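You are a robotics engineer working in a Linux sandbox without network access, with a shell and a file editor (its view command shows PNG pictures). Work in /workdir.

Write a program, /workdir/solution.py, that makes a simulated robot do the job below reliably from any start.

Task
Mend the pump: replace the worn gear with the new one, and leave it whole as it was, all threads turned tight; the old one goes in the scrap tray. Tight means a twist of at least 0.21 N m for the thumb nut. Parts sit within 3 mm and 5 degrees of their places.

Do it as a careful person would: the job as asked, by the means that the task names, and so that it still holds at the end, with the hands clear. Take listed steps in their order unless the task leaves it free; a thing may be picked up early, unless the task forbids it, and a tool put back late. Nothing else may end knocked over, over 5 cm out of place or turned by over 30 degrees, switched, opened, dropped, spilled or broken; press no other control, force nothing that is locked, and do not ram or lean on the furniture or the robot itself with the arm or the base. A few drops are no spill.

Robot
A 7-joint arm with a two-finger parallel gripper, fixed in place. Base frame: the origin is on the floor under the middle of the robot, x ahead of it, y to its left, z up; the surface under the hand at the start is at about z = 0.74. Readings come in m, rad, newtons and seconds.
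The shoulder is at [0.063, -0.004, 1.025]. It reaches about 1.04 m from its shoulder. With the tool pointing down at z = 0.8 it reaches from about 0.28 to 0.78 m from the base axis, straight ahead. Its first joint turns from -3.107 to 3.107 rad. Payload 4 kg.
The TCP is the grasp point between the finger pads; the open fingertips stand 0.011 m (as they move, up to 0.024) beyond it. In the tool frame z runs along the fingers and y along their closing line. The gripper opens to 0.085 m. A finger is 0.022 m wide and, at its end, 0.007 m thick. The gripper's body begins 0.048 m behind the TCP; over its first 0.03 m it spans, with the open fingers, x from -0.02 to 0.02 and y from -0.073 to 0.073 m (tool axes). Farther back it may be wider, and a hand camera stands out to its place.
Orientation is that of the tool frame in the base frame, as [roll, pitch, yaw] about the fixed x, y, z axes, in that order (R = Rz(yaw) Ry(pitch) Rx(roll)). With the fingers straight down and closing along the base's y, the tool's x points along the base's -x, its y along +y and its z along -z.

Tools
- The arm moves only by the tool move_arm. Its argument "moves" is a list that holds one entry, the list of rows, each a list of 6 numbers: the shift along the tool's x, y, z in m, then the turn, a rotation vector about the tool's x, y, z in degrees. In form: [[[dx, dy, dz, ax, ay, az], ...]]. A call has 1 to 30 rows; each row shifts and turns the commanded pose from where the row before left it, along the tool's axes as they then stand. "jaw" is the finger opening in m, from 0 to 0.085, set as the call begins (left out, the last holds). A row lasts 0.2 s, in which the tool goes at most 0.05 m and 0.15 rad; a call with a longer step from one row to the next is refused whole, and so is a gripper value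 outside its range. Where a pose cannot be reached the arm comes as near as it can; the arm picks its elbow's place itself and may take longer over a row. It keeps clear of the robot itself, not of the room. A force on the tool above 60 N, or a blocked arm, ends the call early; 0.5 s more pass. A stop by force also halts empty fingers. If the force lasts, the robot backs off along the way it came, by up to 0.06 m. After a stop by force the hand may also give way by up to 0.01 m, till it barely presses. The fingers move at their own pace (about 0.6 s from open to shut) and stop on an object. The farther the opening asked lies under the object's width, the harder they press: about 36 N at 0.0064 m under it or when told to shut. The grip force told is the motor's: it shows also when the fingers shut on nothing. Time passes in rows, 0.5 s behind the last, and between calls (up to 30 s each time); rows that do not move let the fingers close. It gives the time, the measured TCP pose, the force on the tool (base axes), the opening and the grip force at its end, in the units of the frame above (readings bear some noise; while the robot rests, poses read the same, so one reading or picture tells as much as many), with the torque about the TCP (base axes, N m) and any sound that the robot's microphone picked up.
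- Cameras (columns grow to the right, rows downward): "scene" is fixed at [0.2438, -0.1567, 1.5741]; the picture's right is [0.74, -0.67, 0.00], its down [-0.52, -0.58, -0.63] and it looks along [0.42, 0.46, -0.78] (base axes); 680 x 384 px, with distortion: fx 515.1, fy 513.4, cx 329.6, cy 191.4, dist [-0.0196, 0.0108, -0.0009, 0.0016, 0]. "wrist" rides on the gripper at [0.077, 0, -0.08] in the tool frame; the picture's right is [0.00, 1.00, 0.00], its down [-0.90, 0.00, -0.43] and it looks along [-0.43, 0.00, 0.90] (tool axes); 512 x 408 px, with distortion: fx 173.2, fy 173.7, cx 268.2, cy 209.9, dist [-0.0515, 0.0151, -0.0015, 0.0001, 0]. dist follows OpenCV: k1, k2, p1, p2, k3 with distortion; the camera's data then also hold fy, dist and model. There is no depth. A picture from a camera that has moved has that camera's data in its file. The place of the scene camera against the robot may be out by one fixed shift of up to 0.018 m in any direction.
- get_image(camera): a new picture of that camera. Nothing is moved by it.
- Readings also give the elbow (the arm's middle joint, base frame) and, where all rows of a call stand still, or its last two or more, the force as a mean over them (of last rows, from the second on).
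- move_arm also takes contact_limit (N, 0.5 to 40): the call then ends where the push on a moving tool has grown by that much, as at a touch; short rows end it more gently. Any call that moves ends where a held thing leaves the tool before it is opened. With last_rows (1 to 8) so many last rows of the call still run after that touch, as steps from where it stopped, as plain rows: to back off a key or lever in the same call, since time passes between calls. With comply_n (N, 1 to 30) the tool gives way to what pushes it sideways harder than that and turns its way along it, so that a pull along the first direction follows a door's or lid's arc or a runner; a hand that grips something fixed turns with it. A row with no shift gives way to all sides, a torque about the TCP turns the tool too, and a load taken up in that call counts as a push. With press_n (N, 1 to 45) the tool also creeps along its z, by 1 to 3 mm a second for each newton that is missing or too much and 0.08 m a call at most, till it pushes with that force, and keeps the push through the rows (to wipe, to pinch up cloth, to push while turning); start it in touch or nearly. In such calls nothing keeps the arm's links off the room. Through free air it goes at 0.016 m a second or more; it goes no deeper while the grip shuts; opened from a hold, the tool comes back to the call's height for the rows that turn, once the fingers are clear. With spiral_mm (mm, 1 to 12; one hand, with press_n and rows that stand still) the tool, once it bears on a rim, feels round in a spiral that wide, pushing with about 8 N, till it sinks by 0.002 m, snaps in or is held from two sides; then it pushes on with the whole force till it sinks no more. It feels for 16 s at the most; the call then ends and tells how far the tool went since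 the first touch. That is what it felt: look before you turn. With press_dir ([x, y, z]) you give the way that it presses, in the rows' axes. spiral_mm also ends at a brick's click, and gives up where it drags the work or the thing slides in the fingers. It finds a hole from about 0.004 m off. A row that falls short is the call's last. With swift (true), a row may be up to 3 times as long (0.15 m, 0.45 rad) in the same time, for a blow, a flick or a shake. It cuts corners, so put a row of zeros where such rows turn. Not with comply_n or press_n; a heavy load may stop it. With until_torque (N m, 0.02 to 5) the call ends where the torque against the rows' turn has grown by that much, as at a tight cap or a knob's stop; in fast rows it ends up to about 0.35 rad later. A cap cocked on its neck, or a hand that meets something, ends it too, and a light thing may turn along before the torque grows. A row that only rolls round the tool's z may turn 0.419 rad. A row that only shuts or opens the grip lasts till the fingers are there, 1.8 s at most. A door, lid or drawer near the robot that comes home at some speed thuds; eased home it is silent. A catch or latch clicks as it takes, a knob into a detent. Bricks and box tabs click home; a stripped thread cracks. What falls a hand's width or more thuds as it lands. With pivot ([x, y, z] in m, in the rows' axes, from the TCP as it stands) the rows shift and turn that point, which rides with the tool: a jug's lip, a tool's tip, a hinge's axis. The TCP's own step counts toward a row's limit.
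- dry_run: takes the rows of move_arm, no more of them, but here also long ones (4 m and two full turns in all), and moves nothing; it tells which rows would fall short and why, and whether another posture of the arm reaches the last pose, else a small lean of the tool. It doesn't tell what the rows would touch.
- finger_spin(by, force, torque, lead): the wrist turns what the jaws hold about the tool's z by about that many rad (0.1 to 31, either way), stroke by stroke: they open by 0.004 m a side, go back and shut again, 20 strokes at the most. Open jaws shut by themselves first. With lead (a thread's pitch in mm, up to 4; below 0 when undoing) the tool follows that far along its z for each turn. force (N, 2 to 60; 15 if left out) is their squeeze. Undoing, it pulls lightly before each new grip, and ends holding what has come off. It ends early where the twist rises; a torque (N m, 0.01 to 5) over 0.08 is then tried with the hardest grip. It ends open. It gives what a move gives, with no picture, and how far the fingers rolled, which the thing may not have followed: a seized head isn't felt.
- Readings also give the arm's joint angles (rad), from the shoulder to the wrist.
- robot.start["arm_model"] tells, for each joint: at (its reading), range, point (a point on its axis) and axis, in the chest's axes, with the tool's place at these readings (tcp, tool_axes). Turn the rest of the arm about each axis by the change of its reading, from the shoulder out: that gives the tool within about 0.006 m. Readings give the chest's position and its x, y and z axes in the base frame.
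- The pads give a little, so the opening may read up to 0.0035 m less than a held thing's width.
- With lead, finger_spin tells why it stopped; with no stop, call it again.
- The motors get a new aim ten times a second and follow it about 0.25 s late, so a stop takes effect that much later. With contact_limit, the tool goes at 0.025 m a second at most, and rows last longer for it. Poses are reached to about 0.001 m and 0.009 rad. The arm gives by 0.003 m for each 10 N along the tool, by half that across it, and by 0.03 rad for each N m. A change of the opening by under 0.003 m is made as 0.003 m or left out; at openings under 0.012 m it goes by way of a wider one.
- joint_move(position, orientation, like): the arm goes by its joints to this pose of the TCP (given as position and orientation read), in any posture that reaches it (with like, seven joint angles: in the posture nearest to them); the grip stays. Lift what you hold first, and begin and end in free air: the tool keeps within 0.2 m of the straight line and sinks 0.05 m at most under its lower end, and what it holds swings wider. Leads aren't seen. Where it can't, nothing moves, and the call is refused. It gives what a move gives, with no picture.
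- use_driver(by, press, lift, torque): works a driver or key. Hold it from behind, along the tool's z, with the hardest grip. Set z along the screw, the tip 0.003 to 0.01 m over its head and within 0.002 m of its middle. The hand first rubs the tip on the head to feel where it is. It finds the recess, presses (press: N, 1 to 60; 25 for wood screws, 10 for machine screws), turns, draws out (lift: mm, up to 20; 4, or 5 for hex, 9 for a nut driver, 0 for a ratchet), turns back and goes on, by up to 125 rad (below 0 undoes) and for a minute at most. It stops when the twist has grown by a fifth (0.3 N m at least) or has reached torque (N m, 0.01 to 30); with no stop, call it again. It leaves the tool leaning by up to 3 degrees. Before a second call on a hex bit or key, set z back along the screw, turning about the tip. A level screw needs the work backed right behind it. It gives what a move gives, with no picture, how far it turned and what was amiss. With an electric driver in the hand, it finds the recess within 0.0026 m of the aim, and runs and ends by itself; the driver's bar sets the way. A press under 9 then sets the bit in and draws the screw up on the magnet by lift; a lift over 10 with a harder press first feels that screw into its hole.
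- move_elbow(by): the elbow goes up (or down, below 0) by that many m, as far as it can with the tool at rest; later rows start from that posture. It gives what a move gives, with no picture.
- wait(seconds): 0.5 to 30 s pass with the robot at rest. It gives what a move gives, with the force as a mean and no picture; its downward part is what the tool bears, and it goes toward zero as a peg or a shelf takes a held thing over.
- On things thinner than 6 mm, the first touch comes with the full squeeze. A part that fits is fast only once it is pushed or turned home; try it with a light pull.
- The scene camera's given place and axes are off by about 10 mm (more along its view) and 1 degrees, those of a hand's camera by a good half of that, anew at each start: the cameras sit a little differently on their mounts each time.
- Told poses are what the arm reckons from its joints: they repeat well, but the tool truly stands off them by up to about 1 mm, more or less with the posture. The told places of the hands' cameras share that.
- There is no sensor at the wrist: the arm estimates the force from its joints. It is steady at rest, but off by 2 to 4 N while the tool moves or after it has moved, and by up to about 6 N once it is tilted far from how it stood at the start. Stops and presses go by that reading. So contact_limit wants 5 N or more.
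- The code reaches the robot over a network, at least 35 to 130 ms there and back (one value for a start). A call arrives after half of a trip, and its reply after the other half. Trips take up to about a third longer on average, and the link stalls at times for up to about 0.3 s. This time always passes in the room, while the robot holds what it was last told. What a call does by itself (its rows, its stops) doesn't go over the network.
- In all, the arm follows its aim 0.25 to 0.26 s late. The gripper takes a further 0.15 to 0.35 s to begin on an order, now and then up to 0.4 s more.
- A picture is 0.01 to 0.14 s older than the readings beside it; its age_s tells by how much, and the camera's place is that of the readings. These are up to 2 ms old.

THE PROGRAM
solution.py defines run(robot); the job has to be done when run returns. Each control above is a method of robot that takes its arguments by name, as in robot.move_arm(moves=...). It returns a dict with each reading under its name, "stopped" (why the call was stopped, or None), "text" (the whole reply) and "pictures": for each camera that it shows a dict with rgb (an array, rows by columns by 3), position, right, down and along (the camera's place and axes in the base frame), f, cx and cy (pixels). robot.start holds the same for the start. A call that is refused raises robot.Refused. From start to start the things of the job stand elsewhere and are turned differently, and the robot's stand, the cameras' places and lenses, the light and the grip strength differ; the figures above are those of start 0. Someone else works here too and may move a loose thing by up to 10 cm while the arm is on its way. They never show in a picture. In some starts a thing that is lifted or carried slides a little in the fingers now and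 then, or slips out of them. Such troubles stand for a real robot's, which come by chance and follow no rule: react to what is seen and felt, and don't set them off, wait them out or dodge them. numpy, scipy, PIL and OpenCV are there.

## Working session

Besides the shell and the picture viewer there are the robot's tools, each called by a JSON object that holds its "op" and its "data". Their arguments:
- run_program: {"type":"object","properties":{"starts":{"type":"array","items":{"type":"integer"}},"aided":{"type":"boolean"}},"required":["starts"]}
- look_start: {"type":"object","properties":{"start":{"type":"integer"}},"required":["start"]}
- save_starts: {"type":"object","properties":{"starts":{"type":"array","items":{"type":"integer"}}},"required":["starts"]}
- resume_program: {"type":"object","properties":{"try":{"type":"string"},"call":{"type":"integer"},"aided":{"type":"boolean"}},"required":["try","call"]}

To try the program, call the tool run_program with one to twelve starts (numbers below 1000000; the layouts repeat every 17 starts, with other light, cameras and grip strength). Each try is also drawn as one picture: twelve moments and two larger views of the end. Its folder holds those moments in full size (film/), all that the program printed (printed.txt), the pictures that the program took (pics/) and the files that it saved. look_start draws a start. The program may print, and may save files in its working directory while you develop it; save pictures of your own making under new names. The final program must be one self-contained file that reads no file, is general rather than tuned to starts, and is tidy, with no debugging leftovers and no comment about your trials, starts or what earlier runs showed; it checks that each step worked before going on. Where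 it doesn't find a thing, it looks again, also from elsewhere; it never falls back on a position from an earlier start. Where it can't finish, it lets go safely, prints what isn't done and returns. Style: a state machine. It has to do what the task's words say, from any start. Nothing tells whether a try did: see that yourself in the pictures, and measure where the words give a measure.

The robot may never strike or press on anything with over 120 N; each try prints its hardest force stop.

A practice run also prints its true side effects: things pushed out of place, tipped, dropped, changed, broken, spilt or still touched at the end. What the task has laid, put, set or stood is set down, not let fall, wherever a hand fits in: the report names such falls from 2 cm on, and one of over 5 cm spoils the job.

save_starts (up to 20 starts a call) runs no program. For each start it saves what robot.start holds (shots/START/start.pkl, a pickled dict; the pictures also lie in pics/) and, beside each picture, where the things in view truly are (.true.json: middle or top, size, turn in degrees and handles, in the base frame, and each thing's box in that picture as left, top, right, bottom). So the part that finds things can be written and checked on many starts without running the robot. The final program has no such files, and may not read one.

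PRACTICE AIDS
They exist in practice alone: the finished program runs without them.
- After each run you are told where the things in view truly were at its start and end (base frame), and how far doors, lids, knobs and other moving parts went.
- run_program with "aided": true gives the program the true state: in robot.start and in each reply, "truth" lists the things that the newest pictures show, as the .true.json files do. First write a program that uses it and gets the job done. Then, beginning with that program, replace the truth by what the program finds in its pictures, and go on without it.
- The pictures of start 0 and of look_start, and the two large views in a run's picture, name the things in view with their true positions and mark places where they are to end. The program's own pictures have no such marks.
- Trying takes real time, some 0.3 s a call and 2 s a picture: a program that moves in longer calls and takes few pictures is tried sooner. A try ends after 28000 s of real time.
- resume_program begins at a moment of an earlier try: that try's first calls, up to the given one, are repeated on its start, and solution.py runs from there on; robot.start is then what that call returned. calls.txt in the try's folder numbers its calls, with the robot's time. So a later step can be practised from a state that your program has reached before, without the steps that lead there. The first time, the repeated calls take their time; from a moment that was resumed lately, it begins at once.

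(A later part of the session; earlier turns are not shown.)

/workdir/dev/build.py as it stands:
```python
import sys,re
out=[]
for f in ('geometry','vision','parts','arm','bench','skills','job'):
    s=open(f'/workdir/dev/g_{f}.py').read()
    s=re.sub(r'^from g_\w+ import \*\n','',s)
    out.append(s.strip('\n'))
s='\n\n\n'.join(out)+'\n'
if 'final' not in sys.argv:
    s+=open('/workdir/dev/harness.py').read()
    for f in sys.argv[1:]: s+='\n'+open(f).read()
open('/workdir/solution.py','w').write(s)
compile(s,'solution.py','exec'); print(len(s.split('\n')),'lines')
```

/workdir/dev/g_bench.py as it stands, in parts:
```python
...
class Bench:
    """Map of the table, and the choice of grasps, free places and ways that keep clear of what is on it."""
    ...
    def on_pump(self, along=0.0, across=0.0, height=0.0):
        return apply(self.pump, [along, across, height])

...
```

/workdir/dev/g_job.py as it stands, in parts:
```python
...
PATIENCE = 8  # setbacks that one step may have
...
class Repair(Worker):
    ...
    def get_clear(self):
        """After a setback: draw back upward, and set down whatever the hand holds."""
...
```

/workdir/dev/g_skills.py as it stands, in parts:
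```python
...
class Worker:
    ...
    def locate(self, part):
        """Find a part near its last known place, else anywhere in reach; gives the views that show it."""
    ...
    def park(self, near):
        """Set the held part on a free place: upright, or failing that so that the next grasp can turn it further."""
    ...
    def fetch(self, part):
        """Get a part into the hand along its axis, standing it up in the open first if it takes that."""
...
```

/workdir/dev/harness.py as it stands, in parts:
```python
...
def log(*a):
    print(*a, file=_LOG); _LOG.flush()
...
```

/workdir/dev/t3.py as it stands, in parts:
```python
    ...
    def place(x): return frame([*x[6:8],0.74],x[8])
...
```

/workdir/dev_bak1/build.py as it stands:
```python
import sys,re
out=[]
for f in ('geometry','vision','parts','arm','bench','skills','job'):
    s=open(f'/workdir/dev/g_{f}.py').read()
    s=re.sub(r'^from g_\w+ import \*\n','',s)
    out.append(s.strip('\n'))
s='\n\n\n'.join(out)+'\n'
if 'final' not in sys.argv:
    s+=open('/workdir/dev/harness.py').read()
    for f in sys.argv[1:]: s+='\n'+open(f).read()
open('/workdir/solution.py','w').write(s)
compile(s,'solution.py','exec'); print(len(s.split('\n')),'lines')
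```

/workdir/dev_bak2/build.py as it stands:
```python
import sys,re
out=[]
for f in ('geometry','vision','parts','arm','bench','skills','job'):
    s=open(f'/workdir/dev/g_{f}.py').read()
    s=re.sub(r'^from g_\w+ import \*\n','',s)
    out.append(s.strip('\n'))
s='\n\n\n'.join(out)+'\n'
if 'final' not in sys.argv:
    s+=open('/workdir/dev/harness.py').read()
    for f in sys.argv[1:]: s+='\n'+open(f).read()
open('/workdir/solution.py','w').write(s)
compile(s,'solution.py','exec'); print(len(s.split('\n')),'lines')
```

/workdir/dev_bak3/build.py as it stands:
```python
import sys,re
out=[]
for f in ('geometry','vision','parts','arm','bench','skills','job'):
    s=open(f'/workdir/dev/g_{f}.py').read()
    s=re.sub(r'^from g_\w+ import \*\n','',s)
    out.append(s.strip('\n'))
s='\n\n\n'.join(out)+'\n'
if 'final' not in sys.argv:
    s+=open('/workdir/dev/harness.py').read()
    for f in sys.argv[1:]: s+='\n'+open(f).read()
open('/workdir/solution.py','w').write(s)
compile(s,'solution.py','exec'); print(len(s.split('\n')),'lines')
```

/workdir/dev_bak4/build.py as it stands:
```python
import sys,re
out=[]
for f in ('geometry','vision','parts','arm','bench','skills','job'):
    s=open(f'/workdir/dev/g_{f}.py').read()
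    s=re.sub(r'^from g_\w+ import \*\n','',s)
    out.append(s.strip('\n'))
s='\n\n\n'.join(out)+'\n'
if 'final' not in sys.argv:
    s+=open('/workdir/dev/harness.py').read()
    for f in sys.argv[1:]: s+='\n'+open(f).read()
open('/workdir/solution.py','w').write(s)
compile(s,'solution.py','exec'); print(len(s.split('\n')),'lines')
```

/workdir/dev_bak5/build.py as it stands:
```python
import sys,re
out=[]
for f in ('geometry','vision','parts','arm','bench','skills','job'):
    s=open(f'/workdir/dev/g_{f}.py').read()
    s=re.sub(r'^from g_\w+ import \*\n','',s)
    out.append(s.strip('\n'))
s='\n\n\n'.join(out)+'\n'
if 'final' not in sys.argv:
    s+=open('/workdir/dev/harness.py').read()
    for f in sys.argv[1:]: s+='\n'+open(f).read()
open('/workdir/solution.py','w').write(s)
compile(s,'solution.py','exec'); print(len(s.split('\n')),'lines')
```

{"op": "run_program", "data": {"starts": [323,324,325,326,327,328,329,330,331,332,333,334]}}

```text
start 323: the program ran to its end; ended at 814 s after 377 calls; force stops 0; side effects: none; picture: runs/048_start323/film.png
truly, at the start (base frame, m): new gear middle [0.671, 0.121, 0.765], turned 166.0 degrees; pump gasket middle [0.61, 0.25, 0.791], turned -90.0 degrees; pump cover middle [0.61, 0.25, 0.797], turned -90.0 degrees; thumb nut middle [0.61, 0.304, 0.817], turned -90.0 degrees; thumb nut middle [0.61, 0.196, 0.817], turned -90.0 degrees; scrap tray top [0.7, 0.01, 0.744], turned -90.0 degrees
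truly, at the end (base frame, m): pump gasket middle [0.61, 0.25, 0.791], turned -90.0 degrees; pump cover middle [0.61, 0.25, 0.797], turned -90.0 degrees; thumb nut middle [0.61, 0.304, 0.817], turned 67.0 degrees; thumb nut middle [0.61, 0.196, 0.817], turned 133.0 degrees; worn gear middle [0.699, 0.011, 0.769], turned -72.0 degrees; scrap tray top [0.7, 0.01, 0.744], turned -90.0 degrees; leaflet middle [0.808, 0.342, 0.873], turned -90.0 degrees; scrap tray middle [0.7, 0.01, 0.752], turned -90.0 degrees
The pump is mended and the worn gear lies in the scrap tray.

start 324: the program ran to its end; ended at 891 s after 426 calls; force stops 0; side effects: none; picture: runs/048_start324/film.png
truly, at the start (base frame, m): new gear middle [0.48, -0.002, 0.765], turned 180.0 degrees; pump gasket middle [0.61, 0.2, 0.791], turned -90.0 degrees; pump cover middle [0.61, 0.2, 0.797], turned -90.0 degrees; thumb nut middle [0.61, 0.254, 0.817], turned -90.0 degrees; thumb nut middle [0.61, 0.146, 0.817], turned -90.0 degrees; scrap tray top [0.7, -0.04, 0.744], turned -90.0 degrees; scrap tray middle [0.7, -0.04, 0.752], turned -90.0 degrees
truly, at the end (base frame, m): pump gasket middle [0.61, 0.2, 0.791], turned -90.0 degrees; pump cover middle [0.61, 0.2, 0.797], turned -90.0 degrees; thumb nut middle [0.61, 0.254, 0.817], turned 72.0 degrees; thumb nut middle [0.61, 0.146, 0.817], turned 134.0 degrees; worn gear middle [0.701, -0.04, 0.769], turned -72.0 degrees; scrap tray top [0.7, -0.04, 0.744], turned -90.0 degrees; leaflet middle [0.779, 0.353, 0.873], turned -84.0 degrees; scrap tray middle [0.7, -0.04, 0.752], turned -90.0 degrees
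REMOVE_COVER: the cover has shifted in the fingers
While getting clear: the cover slipped out of the fingers
FIT_COVER: the cover has shifted in the fingers
While getting clear: the cover slipped out of the fingers
The pump is mended and the worn gear lies in the scrap tray.

start 325: the program ran to its end; ended at 825 s after 373 calls; force stops 0; side effects: none; picture: runs/048_start325/film.png
truly, at the start (base frame, m): new gear middle [0.689, 0.311, 0.765], turned 0.0 degrees; pump gasket middle [0.61, 0.25, 0.791], turned -90.0 degrees; pump cover middle [0.61, 0.25, 0.797], turned -90.0 degrees; thumb nut middle [0.61, 0.304, 0.817], turned -90.0 degrees; thumb nut middle [0.61, 0.196, 0.817], turned -90.0 degrees; scrap tray top [0.679, 0.043, 0.744], turned 180.0 degrees; scrap tray middle [0.679, 0.043, 0.752], turned 180.0 degrees
truly, at the end (base frame, m): pump gasket middle [0.61, 0.251, 0.791], turned -90.0 degrees; pump cover middle [0.61, 0.25, 0.797], turned -90.0 degrees; thumb nut middle [0.61, 0.304, 0.817], turned 68.0 degrees; thumb nut middle [0.61, 0.196, 0.817], turned -164.0 degrees; worn gear middle [0.678, 0.043, 0.769], turned -72.0 degrees; scrap tray top [0.679, 0.043, 0.744], turned 180.0 degrees; scrap tray middle [0.679, 0.043, 0.752], turned 180.0 degrees; leaflet middle [0.856, 0.33, 0.873], turned -85.0 degrees
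The pump is mended and the worn gear lies in the scrap tray.

start 326: the program ran to its end; ended at 908 s after 389 calls; force stops 0; side effects: none; picture: runs/048_start326/film.png
truly, at the start (base frame, m): new gear middle [0.621, -0.039, 0.764], turned -160.0 degrees; pump gasket middle [0.61, 0.2, 0.791], turned -90.0 degrees; pump cover middle [0.61, 0.2, 0.797], turned -90.0 degrees; thumb nut middle [0.61, 0.254, 0.817], turned -90.0 degrees; thumb nut middle [0.61, 0.146, 0.817], turned -90.0 degrees; scrap tray top [0.7, -0.04, 0.744], turned -90.0 degrees
truly, at the end (base frame, m): pump gasket middle [0.61, 0.2, 0.791], turned -90.0 degrees; pump cover middle [0.61, 0.2, 0.797], turned -90.0 degrees; thumb nut middle [0.61, 0.254, 0.817], turned 67.0 degrees; thumb nut middle [0.61, 0.146, 0.817], turned -172.0 degrees; worn gear middle [0.699, -0.04, 0.769], turned -72.0 degrees; scrap tray top [0.7, -0.04, 0.744], turned -90.0 degrees; scrap tray middle [0.7, -0.04, 0.752], turned -90.0 degrees
The pump is mended and the worn gear lies in the scrap tray.

start 327: the program ran to its end; ended at 906 s after 410 calls; force stops 0; side effects: none; picture: runs/048_start327/film.png
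truly, at the start (base frame, m): new gear middle [0.735, 0.334, 0.765], turned -143.0 degrees; pump gasket middle [0.66, 0.3, 0.791], turned -90.0 degrees; pump cover middle [0.66, 0.3, 0.797], turned -90.0 degrees; thumb nut middle [0.66, 0.354, 0.817], turned -90.0 degrees; thumb nut middle [0.66, 0.246, 0.817], turned -90.0 degrees; scrap tray top [0.717, 0.09, 0.744], turned -83.0 degrees
truly, at the end (base frame, m): pump gasket middle [0.66, 0.3, 0.791], turned -90.0 degrees; pump cover middle [0.66, 0.3, 0.797], turned -90.0 degrees; thumb nut middle [0.66, 0.354, 0.817], turned 88.0 degrees; thumb nut middle [0.66, 0.246, 0.817], turned -158.0 degrees; worn gear middle [0.716, 0.09, 0.769], turned -72.0 degrees; scrap tray top [0.717, 0.09, 0.744], turned -83.0 degrees; scrap tray middle [0.717, 0.09, 0.752], turned -83.0 degrees
The pump is mended and the worn gear lies in the scrap tray.

start 328: the program ran to its end; ended at 896 s after 413 calls; force stops 0; side effects: none; picture: runs/048_start328/film.png
truly, at the start (base frame, m): new gear middle [0.495, 0.127, 0.765], turned -117.0 degrees; pump gasket middle [0.61, 0.3, 0.791], turned -90.0 degrees; pump cover middle [0.61, 0.3, 0.797], turned -90.0 degrees; thumb nut middle [0.61, 0.354, 0.817], turned -90.0 degrees; thumb nut middle [0.61, 0.246, 0.817], turned -90.0 degrees; scrap tray top [0.7, 0.06, 0.744], turned -90.0 degrees; scrap tray middle [0.7, 0.06, 0.752], turned -90.0 degrees
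truly, at the end (base frame, m): pump gasket middle [0.61, 0.3, 0.791], turned -90.0 degrees; pump cover middle [0.61, 0.301, 0.797], turned -90.0 degrees; thumb nut middle [0.61, 0.354, 0.817], turned 84.0 degrees; thumb nut middle [0.61, 0.246, 0.817], turned -138.0 degrees; worn gear middle [0.699, 0.06, 0.769], turned -72.0 degrees; scrap tray top [0.7, 0.06, 0.744], turned -90.0 degrees; leaflet middle [0.827, 0.415, 0.873], turned -90.0 degrees; scrap tray middle [0.7, 0.06, 0.752], turned -90.0 degrees
FIT_COVER: the cover has shifted in the fingers
While getting clear: the cover slipped out of the fingers
FIT_COVER: the cover slipped out of the fingers
The pump is mended and the worn gear lies in the scrap tray.

start 329: the program ran to its end; ended at 844 s after 369 calls; force stops 0; side effects: none; picture: runs/048_start329/film.png
truly, at the start (base frame, m): new gear middle [0.579, 0.245, 0.765], turned -39.0 degrees; pump gasket middle [0.66, 0.25, 0.791], turned -90.0 degrees; pump cover middle [0.66, 0.25, 0.797], turned -90.0 degrees; thumb nut middle [0.66, 0.304, 0.817], turned -90.0 degrees; thumb nut middle [0.66, 0.196, 0.817], turned -90.0 degrees; scrap tray top [0.724, 0.06, 0.744], turned 176.0 degrees
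truly, at the end (base frame, m): pump gasket middle [0.66, 0.25, 0.791], turned -90.0 degrees; pump cover middle [0.66, 0.249, 0.797], turned -90.0 degrees; thumb nut middle [0.66, 0.304, 0.817], turned 62.0 degrees; thumb nut middle [0.66, 0.196, 0.817], turned -108.0 degrees; worn gear middle [0.725, 0.058, 0.769], turned -72.0 degrees; scrap tray top [0.724, 0.06, 0.744], turned 176.0 degrees; scrap tray middle [0.724, 0.06, 0.752], turned 176.0 degrees; leaflet middle [0.892, 0.362, 0.873], turned -101.0 degrees
The pump is mended and the worn gear lies in the scrap tray.

start 330: the program ran to its end; ended at 909 s after 396 calls; force stops 0; side effects: none; picture: runs/048_start330/film.png
truly, at the start (base frame, m): new gear middle [0.733, 0.184, 0.765], turned 123.0 degrees; pump gasket middle [0.66, 0.3, 0.791], turned -90.0 degrees; pump cover middle [0.66, 0.3, 0.797], turned -90.0 degrees; thumb nut middle [0.66, 0.354, 0.817], turned -90.0 degrees; thumb nut middle [0.66, 0.246, 0.817], turned -90.0 degrees; scrap tray top [0.533, 0.237, 0.744], turned -151.0 degrees; scrap tray middle [0.533, 0.237, 0.752], turned -151.0 degrees
truly, at the end (base frame, m): pump gasket middle [0.66, 0.3, 0.791], turned -90.0 degrees; pump cover middle [0.66, 0.301, 0.797], turned -90.0 degrees; thumb nut middle [0.66, 0.354, 0.817], turned 93.0 degrees; thumb nut middle [0.66, 0.246, 0.817], turned -151.0 degrees; worn gear middle [0.533, 0.237, 0.769], turned -72.0 degrees; scrap tray top [0.533, 0.237, 0.744], turned -151.0 degrees; scrap tray middle [0.533, 0.237, 0.752], turned -151.0 degrees; leaflet middle [0.849, 0.466, 0.873], turned -76.0 degrees
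The pump is mended and the worn gear lies in the scrap tray.

start 331: the program ran to its end; ended at 843 s after 387 calls; force stops 0; side effects: none; picture: runs/048_start331/film.png
truly, at the start (base frame, m): new gear middle [0.683, 0.104, 0.765], turned -10.0 degrees; pump gasket middle [0.61, 0.1, 0.791], turned -90.0 degrees; pump cover middle [0.61, 0.1, 0.797], turned -90.0 degrees; thumb nut middle [0.61, 0.154, 0.817], turned -90.0 degrees; thumb nut middle [0.61, 0.046, 0.817], turned -90.0 degrees; scrap tray top [0.687, -0.065, 0.744], turned -54.0 degrees
truly, at the end (base frame, m): pump gasket middle [0.61, 0.1, 0.791], turned -90.0 degrees; pump cover middle [0.61, 0.1, 0.797], turned -90.0 degrees; thumb nut middle [0.61, 0.154, 0.817], turned 76.0 degrees; thumb nut middle [0.61, 0.046, 0.817], turned -158.0 degrees; worn gear middle [0.685, -0.064, 0.769], turned -72.0 degrees; scrap tray top [0.687, -0.065, 0.744], turned -54.0 degrees; scrap tray middle [0.687, -0.065, 0.752], turned -54.0 degrees; leaflet middle [0.876, 0.174, 0.873], turned -90.0 degrees
The pump is mended and the worn gear lies in the scrap tray.

start 332: the program ran to its end; ended at 832 s after 375 calls; force stops 0; side effects: none; picture: runs/048_start332/film.png
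truly, at the start (base frame, m): new gear middle [0.703, 0.26, 0.765], turned 124.0 degrees; pump gasket middle [0.61, 0.3, 0.791], turned -90.0 degrees; pump cover middle [0.61, 0.3, 0.797], turned -90.0 degrees; thumb nut middle [0.61, 0.354, 0.817], turned -90.0 degrees; thumb nut middle [0.61, 0.246, 0.817], turned -90.0 degrees; scrap tray top [0.7, 0.06, 0.744], turned -90.0 degrees; scrap tray middle [0.7, 0.06, 0.752], turned -90.0 degrees
truly, at the end (base frame, m): pump gasket middle [0.61, 0.3, 0.791], turned -90.0 degrees; pump cover middle [0.61, 0.3, 0.797], turned -90.0 degrees; thumb nut middle [0.61, 0.354, 0.817], turned 86.0 degrees; thumb nut middle [0.61, 0.246, 0.817], turned -109.0 degrees; worn gear middle [0.7, 0.06, 0.769], turned -72.0 degrees; scrap tray top [0.7, 0.06, 0.744], turned -90.0 degrees; scrap tray middle [0.7, 0.06, 0.752], turned -90.0 degrees; leaflet middle [0.867, 0.416, 0.873], turned -85.0 degrees
The pump is mended and the worn gear lies in the scrap tray.

start 333: the program ran to its end; ended at 849 s after 379 calls; force stops 0; side effects: none; picture: runs/048_start333/film.png
truly, at the start (base frame, m): new gear middle [0.457, 0.239, 0.765], turned 146.0 degrees; pump gasket middle [0.61, 0.3, 0.791], turned -90.0 degrees; pump cover middle [0.61, 0.3, 0.797], turned -90.0 degrees; thumb nut middle [0.61, 0.354, 0.817], turned -90.0 degrees; thumb nut middle [0.61, 0.246, 0.817], turned -90.0 degrees; scrap tray top [0.486, 0.128, 0.744], turned -5.0 degrees; scrap tray middle [0.486, 0.128, 0.752], turned -5.0 degrees
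truly, at the end (base frame, m): pump gasket middle [0.61, 0.3, 0.791], turned -90.0 degrees; pump cover middle [0.61, 0.301, 0.797], turned -90.0 degrees; thumb nut middle [0.61, 0.354, 0.817], turned 86.0 degrees; thumb nut middle [0.61, 0.246, 0.817], turned 154.0 degrees; worn gear middle [0.485, 0.128, 0.769], turned -72.0 degrees; scrap tray top [0.486, 0.128, 0.744], turned -5.0 degrees; scrap tray middle [0.486, 0.128, 0.752], turned -5.0 degrees
The pump is mended and the worn gear lies in the scrap tray.

start 334: the program ran to its end; ended at 851 s after 367 calls; force stops 0; side effects: none; picture: runs/048_start334/film.png
truly, at the start (base frame, m): new gear middle [0.603, 0.218, 0.765], turned 126.0 degrees; pump gasket middle [0.61, 0.35, 0.791], turned -90.0 degrees; pump cover middle [0.61, 0.35, 0.797], turned -90.0 degrees; thumb nut middle [0.61, 0.404, 0.817], turned -90.0 degrees; thumb nut middle [0.61, 0.296, 0.817], turned -90.0 degrees; scrap tray top [0.484, 0.166, 0.744], turned 96.0 degrees; scrap tray middle [0.484, 0.166, 0.752], turned 96.0 degrees
truly, at the end (base frame, m): pump gasket middle [0.61, 0.351, 0.791], turned -90.0 degrees; pump cover middle [0.61, 0.351, 0.797], turned -90.0 degrees; thumb nut middle [0.61, 0.404, 0.817], turned 86.0 degrees; thumb nut middle [0.61, 0.296, 0.817], turned -131.0 degrees; worn gear middle [0.483, 0.166, 0.769], turned -71.0 degrees; scrap tray top [0.484, 0.166, 0.744], turned 96.0 degrees; scrap tray middle [0.484, 0.166, 0.752], turned 96.0 degrees; leaflet middle [0.819, 0.414, 0.873], turned -84.0 degrees
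The pump is mended and the worn gear lies in the scrap tray.
```

View /workdir/runs/048_start324/film.png

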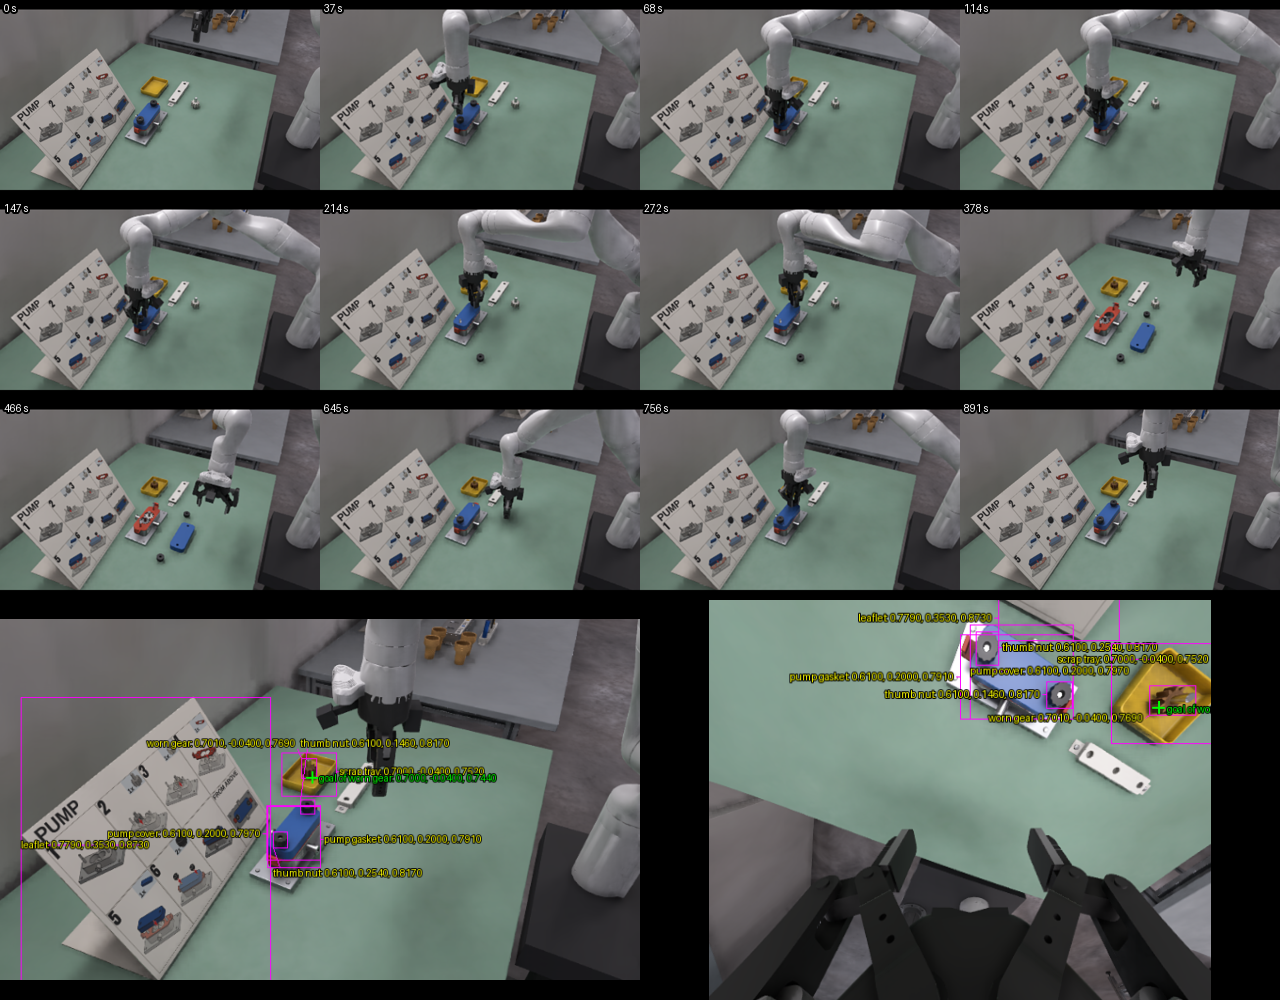

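{"op": "run_program", "data": {"starts": [335,336,337,338,339,4441,20817,66003,130729,271828,604211,888001]}}

```text
start 335: the program ran to its end; ended at 889 s after 389 calls; force stops 0; side effects: none; picture: runs/049_start335/film.png
truly, at the start (base frame, m): new gear middle [0.2, -0.469, 0.765], turned 53.0 degrees; pump gasket middle [0.35, -0.61, 0.791], turned 180.0 degrees; pump cover middle [0.35, -0.61, 0.797], turned 180.0 degrees; thumb nut middle [0.404, -0.61, 0.817], turned -180.0 degrees; thumb nut middle [0.296, -0.61, 0.817], turned -180.0 degrees; scrap tray top [0.182, -0.681, 0.744], turned 16.0 degrees; scrap tray middle [0.182, -0.681, 0.752], turned 16.0 degrees
truly, at the end (base frame, m): pump gasket middle [0.35, -0.61, 0.791], turned -180.0 degrees; pump cover middle [0.35, -0.611, 0.797], turned 180.0 degrees; thumb nut middle [0.404, -0.61, 0.817], turned -3.0 degrees; thumb nut middle [0.296, -0.61, 0.817], turned -170.0 degrees; worn gear middle [0.183, -0.68, 0.769], turned -162.0 degrees; scrap tray top [0.182, -0.681, 0.744], turned 16.0 degrees; scrap tray middle [0.182, -0.681, 0.752], turned 16.0 degrees; leaflet middle [0.508, -0.845, 0.873], turned 175.0 degrees
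The pump is mended and the worn gear lies in the scrap tray.

start 336: the program ran to its end; ended at 908 s after 392 calls; force stops 0; side effects: none; picture: runs/049_start336/film.png
truly, at the start (base frame, m): new gear middle [0.539, 0.098, 0.764], turned 141.0 degrees; pump gasket middle [0.61, 0.3, 0.791], turned -90.0 degrees; pump cover middle [0.61, 0.3, 0.797], turned -90.0 degrees; thumb nut middle [0.61, 0.354, 0.817], turned -90.0 degrees; thumb nut middle [0.61, 0.246, 0.817], turned -90.0 degrees; scrap tray top [0.654, 0.06, 0.744], turned 81.0 degrees
truly, at the end (base frame, m): pump gasket middle [0.61, 0.3, 0.791], turned -90.0 degrees; pump cover middle [0.61, 0.3, 0.797], turned -90.0 degrees; thumb nut middle [0.61, 0.354, 0.817], turned 86.0 degrees; thumb nut middle [0.61, 0.246, 0.817], turned 160.0 degrees; worn gear middle [0.654, 0.061, 0.769], turned -72.0 degrees; scrap tray top [0.654, 0.06, 0.744], turned 81.0 degrees; scrap tray middle [0.654, 0.06, 0.752], turned 81.0 degrees; leaflet middle [0.816, 0.394, 0.873], turned -83.0 degrees
The pump is mended and the worn gear lies in the scrap tray.

start 337: the program ran to its end; ended at 920 s after 397 calls; force stops 0; side effects: none; picture: runs/049_start337/film.png
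truly, at the start (base frame, m): new gear middle [0.691, 0.08, 0.758], turned -59.0 degrees; pump gasket middle [0.66, 0.25, 0.791], turned -90.0 degrees; pump cover middle [0.66, 0.25, 0.797], turned -90.0 degrees; thumb nut middle [0.66, 0.304, 0.817], turned -90.0 degrees; thumb nut middle [0.66, 0.196, 0.817], turned -90.0 degrees; scrap tray top [0.751, 0.01, 0.744], turned -91.0 degrees; scrap tray middle [0.751, 0.01, 0.752], turned -91.0 degrees
truly, at the end (base frame, m): pump gasket middle [0.66, 0.25, 0.791], turned -90.0 degrees; pump cover middle [0.66, 0.25, 0.797], turned -90.0 degrees; thumb nut middle [0.66, 0.304, 0.817], turned -137.0 degrees; thumb nut middle [0.66, 0.196, 0.817], turned -165.0 degrees; worn gear middle [0.748, 0.015, 0.769], turned -73.0 degrees; scrap tray top [0.751, 0.012, 0.744], turned -92.0 degrees; leaflet middle [0.838, 0.311, 0.873], turned -89.0 degrees; scrap tray middle [0.751, 0.012, 0.752], turned -92.0 degrees
The pump is mended and the worn gear lies in the scrap tray.

start 338: the program ran to its end; ended at 860 s after 388 calls; force stops 0; side effects: none; picture: runs/049_start338/film.png
truly, at the start (base frame, m): new gear middle [0.538, 0.189, 0.765], turned -22.0 degrees; pump gasket middle [0.61, 0.2, 0.791], turned -90.0 degrees; pump cover middle [0.61, 0.2, 0.797], turned -90.0 degrees; thumb nut middle [0.61, 0.254, 0.817], turned -90.0 degrees; thumb nut middle [0.61, 0.146, 0.817], turned -90.0 degrees; scrap tray top [0.681, 0.039, 0.744], turned 67.0 degrees; scrap tray middle [0.681, 0.039, 0.752], turned 67.0 degrees
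truly, at the end (base frame, m): pump gasket middle [0.61, 0.2, 0.791], turned -90.0 degrees; pump cover middle [0.61, 0.2, 0.797], turned -90.0 degrees; thumb nut middle [0.61, 0.254, 0.817], turned 83.0 degrees; thumb nut middle [0.61, 0.146, 0.817], turned -132.0 degrees; worn gear middle [0.681, 0.04, 0.769], turned -72.0 degrees; scrap tray top [0.681, 0.039, 0.744], turned 67.0 degrees; scrap tray middle [0.681, 0.039, 0.752], turned 67.0 degrees; leaflet middle [0.877, 0.227, 0.873], turned -95.0 degrees
REMOVE_COVER: the cover has shifted in the fingers
While getting clear: the cover slipped out of the fingers
The pump is mended and the worn gear lies in the scrap tray.

start 339: the program ran to its end; ended at 882 s after 389 calls; force stops 0; side effects: none; picture: runs/049_start339/film.png
truly, at the start (base frame, m): new gear middle [0.69, 0.172, 0.765], turned 155.0 degrees; pump gasket middle [0.66, 0.3, 0.791], turned -90.0 degrees; pump cover middle [0.66, 0.3, 0.797], turned -90.0 degrees; thumb nut middle [0.66, 0.354, 0.817], turned -90.0 degrees; thumb nut middle [0.66, 0.246, 0.817], turned -90.0 degrees; scrap tray top [0.75, 0.06, 0.744], turned -90.0 degrees
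truly, at the end (base frame, m): pump gasket middle [0.66, 0.3, 0.791], turned -90.0 degrees; pump cover middle [0.66, 0.3, 0.797], turned -90.0 degrees; thumb nut middle [0.66, 0.354, 0.817], turned 80.0 degrees; thumb nut middle [0.66, 0.246, 0.817], turned 131.0 degrees; worn gear middle [0.75, 0.06, 0.769], turned -72.0 degrees; scrap tray top [0.75, 0.06, 0.744], turned -90.0 degrees; leaflet middle [0.859, 0.427, 0.873], turned -94.0 degrees; scrap tray middle [0.75, 0.06, 0.752], turned -90.0 degrees
The pump is mended and the worn gear lies in the scrap tray.

start 4441: the program ran to its end; ended at 873 s after 386 calls; force stops 0; side effects: none; picture: runs/049_start4441/film.png
truly, at the start (base frame, m): new gear middle [0.735, 0.334, 0.765], turned -143.0 degrees; pump gasket middle [0.66, 0.3, 0.791], turned -90.0 degrees; pump cover middle [0.66, 0.3, 0.797], turned -90.0 degrees; thumb nut middle [0.66, 0.354, 0.817], turned -90.0 degrees; thumb nut middle [0.66, 0.246, 0.817], turned -90.0 degrees; scrap tray top [0.717, 0.09, 0.744], turned -83.0 degrees; scrap tray middle [0.717, 0.09, 0.752], turned -83.0 degrees
truly, at the end (base frame, m): pump gasket middle [0.66, 0.3, 0.791], turned -90.0 degrees; pump cover middle [0.66, 0.3, 0.797], turned -90.0 degrees; thumb nut middle [0.66, 0.354, 0.817], turned 85.0 degrees; thumb nut middle [0.66, 0.246, 0.817], turned -147.0 degrees; worn gear middle [0.718, 0.09, 0.769], turned -72.0 degrees; scrap tray top [0.717, 0.09, 0.744], turned -83.0 degrees; scrap tray middle [0.717, 0.09, 0.752], turned -83.0 degrees
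The pump is mended and the worn gear lies in the scrap tray.

start 20817: the program ran to its end; ended at 848 s after 380 calls; force stops 0; side effects: none; picture: runs/049_start20817/film.png
truly, at the start (base frame, m): new gear middle [0.703, 0.26, 0.765], turned 124.0 degrees; pump gasket middle [0.61, 0.3, 0.791], turned -90.0 degrees; pump cover middle [0.61, 0.3, 0.797], turned -90.0 degrees; thumb nut middle [0.61, 0.354, 0.817], turned -90.0 degrees; thumb nut middle [0.61, 0.246, 0.817], turned -90.0 degrees; scrap tray top [0.7, 0.06, 0.744], turned -90.0 degrees
truly, at the end (base frame, m): pump gasket middle [0.61, 0.3, 0.791], turned -90.0 degrees; pump cover middle [0.61, 0.3, 0.797], turned -90.0 degrees; thumb nut middle [0.61, 0.354, 0.817], turned 82.0 degrees; thumb nut middle [0.61, 0.246, 0.817], turned -97.0 degrees; worn gear middle [0.699, 0.06, 0.769], turned -72.0 degrees; scrap tray top [0.7, 0.06, 0.744], turned -90.0 degrees; scrap tray middle [0.7, 0.06, 0.752], turned -90.0 degrees; leaflet middle [0.867, 0.416, 0.873], turned -85.0 degrees
The pump is mended and the worn gear lies in the scrap tray.

start 66003: the program ran to its end; ended at 869 s after 376 calls; force stops 0; side effects: none; picture: runs/049_start66003/film.png
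truly, at the start (base frame, m): new gear middle [0.703, 0.26, 0.765], turned 124.0 degrees; pump gasket middle [0.61, 0.3, 0.791], turned -90.0 degrees; pump cover middle [0.61, 0.3, 0.797], turned -90.0 degrees; thumb nut middle [0.61, 0.354, 0.817], turned -90.0 degrees; thumb nut middle [0.61, 0.246, 0.817], turned -90.0 degrees; scrap tray top [0.7, 0.06, 0.744], turned -90.0 degrees; scrap tray middle [0.7, 0.06, 0.752], turned -90.0 degrees
truly, at the end (base frame, m): pump gasket middle [0.61, 0.3, 0.791], turned -90.0 degrees; pump cover middle [0.61, 0.301, 0.797], turned -90.0 degrees; thumb nut middle [0.61, 0.354, 0.817], turned 85.0 degrees; thumb nut middle [0.61, 0.246, 0.817], turned -171.0 degrees; worn gear middle [0.699, 0.061, 0.769], turned -72.0 degrees; scrap tray top [0.7, 0.06, 0.744], turned -90.0 degrees; scrap tray middle [0.7, 0.06, 0.752], turned -90.0 degrees; leaflet middle [0.867, 0.416, 0.873], turned -85.0 degrees
The pump is mended and the worn gear lies in the scrap tray.

start 130729: the program ran to its end; ended at 1002 s after 440 calls; force stops 0; side effects: none; picture: runs/049_start130729/film.png
truly, at the start (base frame, m): new gear middle [0.69, 0.172, 0.765], turned 155.0 degrees; pump gasket middle [0.66, 0.3, 0.791], turned -90.0 degrees; pump cover middle [0.66, 0.3, 0.797], turned -90.0 degrees; thumb nut middle [0.66, 0.354, 0.817], turned -90.0 degrees; thumb nut middle [0.66, 0.246, 0.817], turned -90.0 degrees; scrap tray top [0.75, 0.06, 0.744], turned -90.0 degrees
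truly, at the end (base frame, m): pump gasket middle [0.66, 0.3, 0.791], turned -90.0 degrees; pump cover middle [0.66, 0.3, 0.797], turned -90.0 degrees; thumb nut middle [0.66, 0.354, 0.817], turned 87.0 degrees; thumb nut middle [0.66, 0.246, 0.817], turned 132.0 degrees; worn gear middle [0.749, 0.06, 0.769], turned -72.0 degrees; scrap tray top [0.75, 0.06, 0.744], turned -90.0 degrees; leaflet middle [0.859, 0.427, 0.873], turned -94.0 degrees; scrap tray middle [0.75, 0.06, 0.752], turned -90.0 degrees
FIT_NEW_GEAR: the new gear slipped out of the fingers
FIT_NEW_GEAR: the new gear slipped out of the fingers
The pump is mended and the worn gear lies in the scrap tray.

start 271828: the program ran to its end; ended at 817 s after 362 calls; force stops 0; side effects: none; picture: runs/049_start271828/film.png
truly, at the start (base frame, m): new gear middle [0.538, 0.189, 0.765], turned -22.0 degrees; pump gasket middle [0.61, 0.2, 0.791], turned -90.0 degrees; pump cover middle [0.61, 0.2, 0.797], turned -90.0 degrees; thumb nut middle [0.61, 0.254, 0.817], turned -90.0 degrees; thumb nut middle [0.61, 0.146, 0.817], turned -90.0 degrees; scrap tray top [0.681, 0.039, 0.744], turned 67.0 degrees; scrap tray middle [0.681, 0.039, 0.752], turned 67.0 degrees
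truly, at the end (base frame, m): pump gasket middle [0.61, 0.2, 0.791], turned -90.0 degrees; pump cover middle [0.61, 0.201, 0.797], turned -90.0 degrees; thumb nut middle [0.61, 0.254, 0.817], turned 70.0 degrees; thumb nut middle [0.61, 0.146, 0.817], turned -157.0 degrees; worn gear middle [0.681, 0.04, 0.769], turned -72.0 degrees; scrap tray top [0.681, 0.039, 0.744], turned 67.0 degrees; scrap tray middle [0.681, 0.039, 0.752], turned 67.0 degrees; leaflet middle [0.877, 0.227, 0.873], turned -95.0 degrees
The pump is mended and the worn gear lies in the scrap tray.

start 604211: the program ran to its end; ended at 1025 s after 453 calls; force stops 0; side effects: none; picture: runs/049_start604211/film.png
truly, at the start (base frame, m): new gear middle [0.691, 0.08, 0.758], turned -59.0 degrees; pump gasket middle [0.66, 0.25, 0.791], turned -90.0 degrees; pump cover middle [0.66, 0.25, 0.797], turned -90.0 degrees; thumb nut middle [0.66, 0.304, 0.817], turned -90.0 degrees; thumb nut middle [0.66, 0.196, 0.817], turned -90.0 degrees; scrap tray top [0.751, 0.01, 0.744], turned -91.0 degrees
truly, at the end (base frame, m): pump gasket middle [0.66, 0.25, 0.791], turned -90.0 degrees; pump cover middle [0.66, 0.251, 0.797], turned -90.0 degrees; thumb nut middle [0.66, 0.304, 0.817], turned 61.0 degrees; thumb nut middle [0.66, 0.196, 0.817], turned 165.0 degrees; worn gear middle [0.757, 0.001, 0.769], turned -71.0 degrees; scrap tray top [0.757, 0.001, 0.744], turned -90.0 degrees; leaflet middle [0.838, 0.311, 0.873], turned -89.0 degrees; scrap tray middle [0.757, 0.001, 0.752], turned -90.0 degrees
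FIT_NEW_GEAR: the fingers didn't get hold of the new gear
FIT_NEW_GEAR: the fingers didn't get hold of the new gear
The pump is mended and the worn gear lies in the scrap tray.

start 888001: the program ran to its end; ended at 822 s after 365 calls; force stops 0; side effects: none; picture: runs/049_start888001/film.png
truly, at the start (base frame, m): new gear middle [0.579, 0.245, 0.765], turned -39.0 degrees; pump gasket middle [0.66, 0.25, 0.791], turned -90.0 degrees; pump cover middle [0.66, 0.25, 0.797], turned -90.0 degrees; thumb nut middle [0.66, 0.304, 0.817], turned -90.0 degrees; thumb nut middle [0.66, 0.196, 0.817], turned -90.0 degrees; scrap tray top [0.724, 0.06, 0.744], turned 176.0 degrees
truly, at the end (base frame, m): pump gasket middle [0.66, 0.25, 0.791], turned -90.0 degrees; pump cover middle [0.66, 0.25, 0.797], turned -90.0 degrees; thumb nut middle [0.66, 0.304, 0.817], turned 69.0 degrees; thumb nut middle [0.66, 0.196, 0.817], turned 126.0 degrees; worn gear middle [0.724, 0.061, 0.769], turned -68.0 degrees; scrap tray top [0.724, 0.06, 0.744], turned 176.0 degrees; scrap tray middle [0.724, 0.06, 0.752], turned 176.0 degrees; leaflet middle [0.892, 0.363, 0.873], turned -101.0 degrees
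The pump is mended and the worn gear lies in the scrap tray.
```

```bash
cd /workdir/dev; cat > m_newgear.py <<'E'
def drive(job, step):
    for k in range(PATIENCE + 1):
        try:
            step(); log('## OK after', k); return
        except job.mishaps as e:
            print(e); job.get_clear()
    log('## FAILED'); raise RuntimeError('gave up')
_bg = Bench.best_grasp
def _bg2(self, part, place):
    r = _bg(self, part, place)
    if place is part.place: log('  grasp', r[0], r[1], r[2], 'axis', place[:3, 2])
    return r
Bench.best_grasp = _bg2
def MODE(job):
    for step in (job.find_pump, job.survey): drive(job, step)
    drive(job, lambda: job.fetch(job.new))
    job.park(job.bench.on_pump(0, -0.15))
    job.locate(job.tray)
E
python3 build.py m_newgear.py
```

```text
1543 lines
```

{"op": "run_program", "data": {"starts": [604211,337,14,31,48,65], "aided": true}}

```text
start 604211: the program ran to its end; ended at 151 s after 81 calls; force stops 0; side effects: none; picture: runs/050_start604211/film.png
truly, at the start (base frame, m): new gear middle [0.691, 0.08, 0.758], turned -59.0 degrees; pump gasket middle [0.66, 0.25, 0.791], turned -90.0 degrees; pump cover middle [0.66, 0.25, 0.797], turned -90.0 degrees; thumb nut middle [0.66, 0.304, 0.817], turned -90.0 degrees; thumb nut middle [0.66, 0.196, 0.817], turned -90.0 degrees; scrap tray top [0.751, 0.01, 0.744], turned -91.0 degrees
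truly, at the end (base frame, m): new gear middle [0.512, 0.25, 0.765], turned 11.0 degrees; pump gasket middle [0.66, 0.25, 0.791], turned -90.0 degrees; pump cover middle [0.66, 0.25, 0.797], turned -90.0 degrees; thumb nut middle [0.66, 0.304, 0.817], turned -90.0 degrees; thumb nut middle [0.66, 0.196, 0.817], turned -90.0 degrees; scrap tray top [0.749, 0.014, 0.744], turned -92.0 degrees; scrap tray middle [0.749, 0.014, 0.752], turned -92.0 degrees; leaflet middle [0.838, 0.311, 0.873], turned -89.0 degrees

start 337: the program ran to its end; ended at 150 s after 79 calls; force stops 0; side effects: none; picture: runs/050_start337/film.png
truly, at the start (base frame, m): new gear middle [0.691, 0.08, 0.758], turned -59.0 degrees; pump gasket middle [0.66, 0.25, 0.791], turned -90.0 degrees; pump cover middle [0.66, 0.25, 0.797], turned -90.0 degrees; thumb nut middle [0.66, 0.304, 0.817], turned -90.0 degrees; thumb nut middle [0.66, 0.196, 0.817], turned -90.0 degrees; scrap tray top [0.751, 0.01, 0.744], turned -91.0 degrees; scrap tray middle [0.751, 0.01, 0.752], turned -91.0 degrees
truly, at the end (base frame, m): new gear middle [0.512, 0.25, 0.765], turned -24.0 degrees; pump gasket middle [0.66, 0.25, 0.791], turned -90.0 degrees; pump cover middle [0.66, 0.25, 0.797], turned -90.0 degrees; thumb nut middle [0.66, 0.304, 0.817], turned -90.0 degrees; thumb nut middle [0.66, 0.196, 0.817], turned -90.0 degrees; scrap tray top [0.751, 0.01, 0.744], turned -91.0 degrees; scrap tray middle [0.751, 0.01, 0.752], turned -91.0 degrees; leaflet middle [0.838, 0.311, 0.873], turned -89.0 degrees

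start 14: the program ran to its end; ended at 147 s after 78 calls; force stops 0; side effects: none; picture: runs/050_start14/film.png
truly, at the start (base frame, m): new gear middle [0.691, 0.08, 0.758], turned -59.0 degrees; pump gasket middle [0.66, 0.25, 0.791], turned -90.0 degrees; pump cover middle [0.66, 0.25, 0.797], turned -90.0 degrees; thumb nut middle [0.66, 0.304, 0.817], turned -90.0 degrees; thumb nut middle [0.66, 0.196, 0.817], turned -90.0 degrees; scrap tray top [0.751, 0.01, 0.744], turned -91.0 degrees
truly, at the end (base frame, m): new gear middle [0.507, 0.251, 0.765], turned 12.0 degrees; pump gasket middle [0.66, 0.25, 0.791], turned -90.0 degrees; pump cover middle [0.66, 0.25, 0.797], turned -90.0 degrees; thumb nut middle [0.66, 0.304, 0.817], turned -90.0 degrees; thumb nut middle [0.66, 0.196, 0.817], turned -90.0 degrees; scrap tray top [0.75, 0.013, 0.744], turned -91.0 degrees; scrap tray middle [0.75, 0.013, 0.752], turned -91.0 degrees; leaflet middle [0.838, 0.31, 0.873], turned -89.0 degrees

start 31: the program ran to its end; ended at 153 s after 83 calls; force stops 0; side effects: none; picture: runs/050_start31/film.png
truly, at the start (base frame, m): new gear middle [0.691, 0.08, 0.758], turned -59.0 degrees; pump gasket middle [0.66, 0.25, 0.791], turned -90.0 degrees; pump cover middle [0.66, 0.25, 0.797], turned -90.0 degrees; thumb nut middle [0.66, 0.304, 0.817], turned -90.0 degrees; thumb nut middle [0.66, 0.196, 0.817], turned -90.0 degrees; scrap tray top [0.751, 0.01, 0.744], turned -91.0 degrees
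truly, at the end (base frame, m): new gear middle [0.508, 0.25, 0.765], turned -6.0 degrees; pump gasket middle [0.66, 0.25, 0.791], turned -90.0 degrees; pump cover middle [0.66, 0.25, 0.797], turned -90.0 degrees; thumb nut middle [0.66, 0.304, 0.817], turned -90.0 degrees; thumb nut middle [0.66, 0.196, 0.817], turned -90.0 degrees; scrap tray top [0.752, 0.01, 0.744], turned -91.0 degrees; scrap tray middle [0.752, 0.01, 0.752], turned -91.0 degrees; leaflet middle [0.838, 0.311, 0.873], turned -89.0 degrees

start 48: the program ran to its end; ended at 151 s after 82 calls; force stops 0; side effects: none; picture: runs/050_start48/film.png
truly, at the start (base frame, m): new gear middle [0.691, 0.08, 0.758], turned -59.0 degrees; pump gasket middle [0.66, 0.25, 0.791], turned -90.0 degrees; pump cover middle [0.66, 0.25, 0.797], turned -90.0 degrees; thumb nut middle [0.66, 0.304, 0.817], turned -90.0 degrees; thumb nut middle [0.66, 0.196, 0.817], turned -90.0 degrees; scrap tray top [0.751, 0.01, 0.744], turned -91.0 degrees; scrap tray middle [0.751, 0.01, 0.752], turned -91.0 degrees; leaflet middle [0.838, 0.311, 0.873], turned -89.0 degrees
truly, at the end (base frame, m): new gear middle [0.508, 0.25, 0.765], turned -37.0 degrees; pump gasket middle [0.66, 0.25, 0.791], turned -90.0 degrees; pump cover middle [0.66, 0.25, 0.797], turned -90.0 degrees; thumb nut middle [0.66, 0.304, 0.817], turned -90.0 degrees; thumb nut middle [0.66, 0.196, 0.817], turned -90.0 degrees; scrap tray top [0.75, 0.014, 0.744], turned -91.0 degrees; scrap tray middle [0.75, 0.014, 0.752], turned -91.0 degrees; leaflet middle [0.838, 0.311, 0.873], turned -89.0 degrees

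start 65: the program ran to its end; ended at 146 s after 79 calls; force stops 0; side effects: none; picture: runs/050_start65/film.png
truly, at the start (base frame, m): new gear middle [0.691, 0.08, 0.758], turned -59.0 degrees; pump gasket middle [0.66, 0.25, 0.791], turned -90.0 degrees; pump cover middle [0.66, 0.25, 0.797], turned -90.0 degrees; thumb nut middle [0.66, 0.304, 0.817], turned -90.0 degrees; thumb nut middle [0.66, 0.196, 0.817], turned -90.0 degrees; scrap tray top [0.751, 0.01, 0.744], turned -91.0 degrees
truly, at the end (base frame, m): new gear middle [0.508, 0.25, 0.765], turned 12.0 degrees; pump gasket middle [0.66, 0.25, 0.791], turned -90.0 degrees; pump cover middle [0.66, 0.25, 0.797], turned -90.0 degrees; thumb nut middle [0.66, 0.304, 0.817], turned -90.0 degrees; thumb nut middle [0.66, 0.196, 0.817], turned -90.0 degrees; scrap tray top [0.749, 0.015, 0.744], turned -91.0 degrees; scrap tray middle [0.749, 0.015, 0.752], turned -91.0 degrees; leaflet middle [0.838, 0.311, 0.873], turned -89.0 degrees
```

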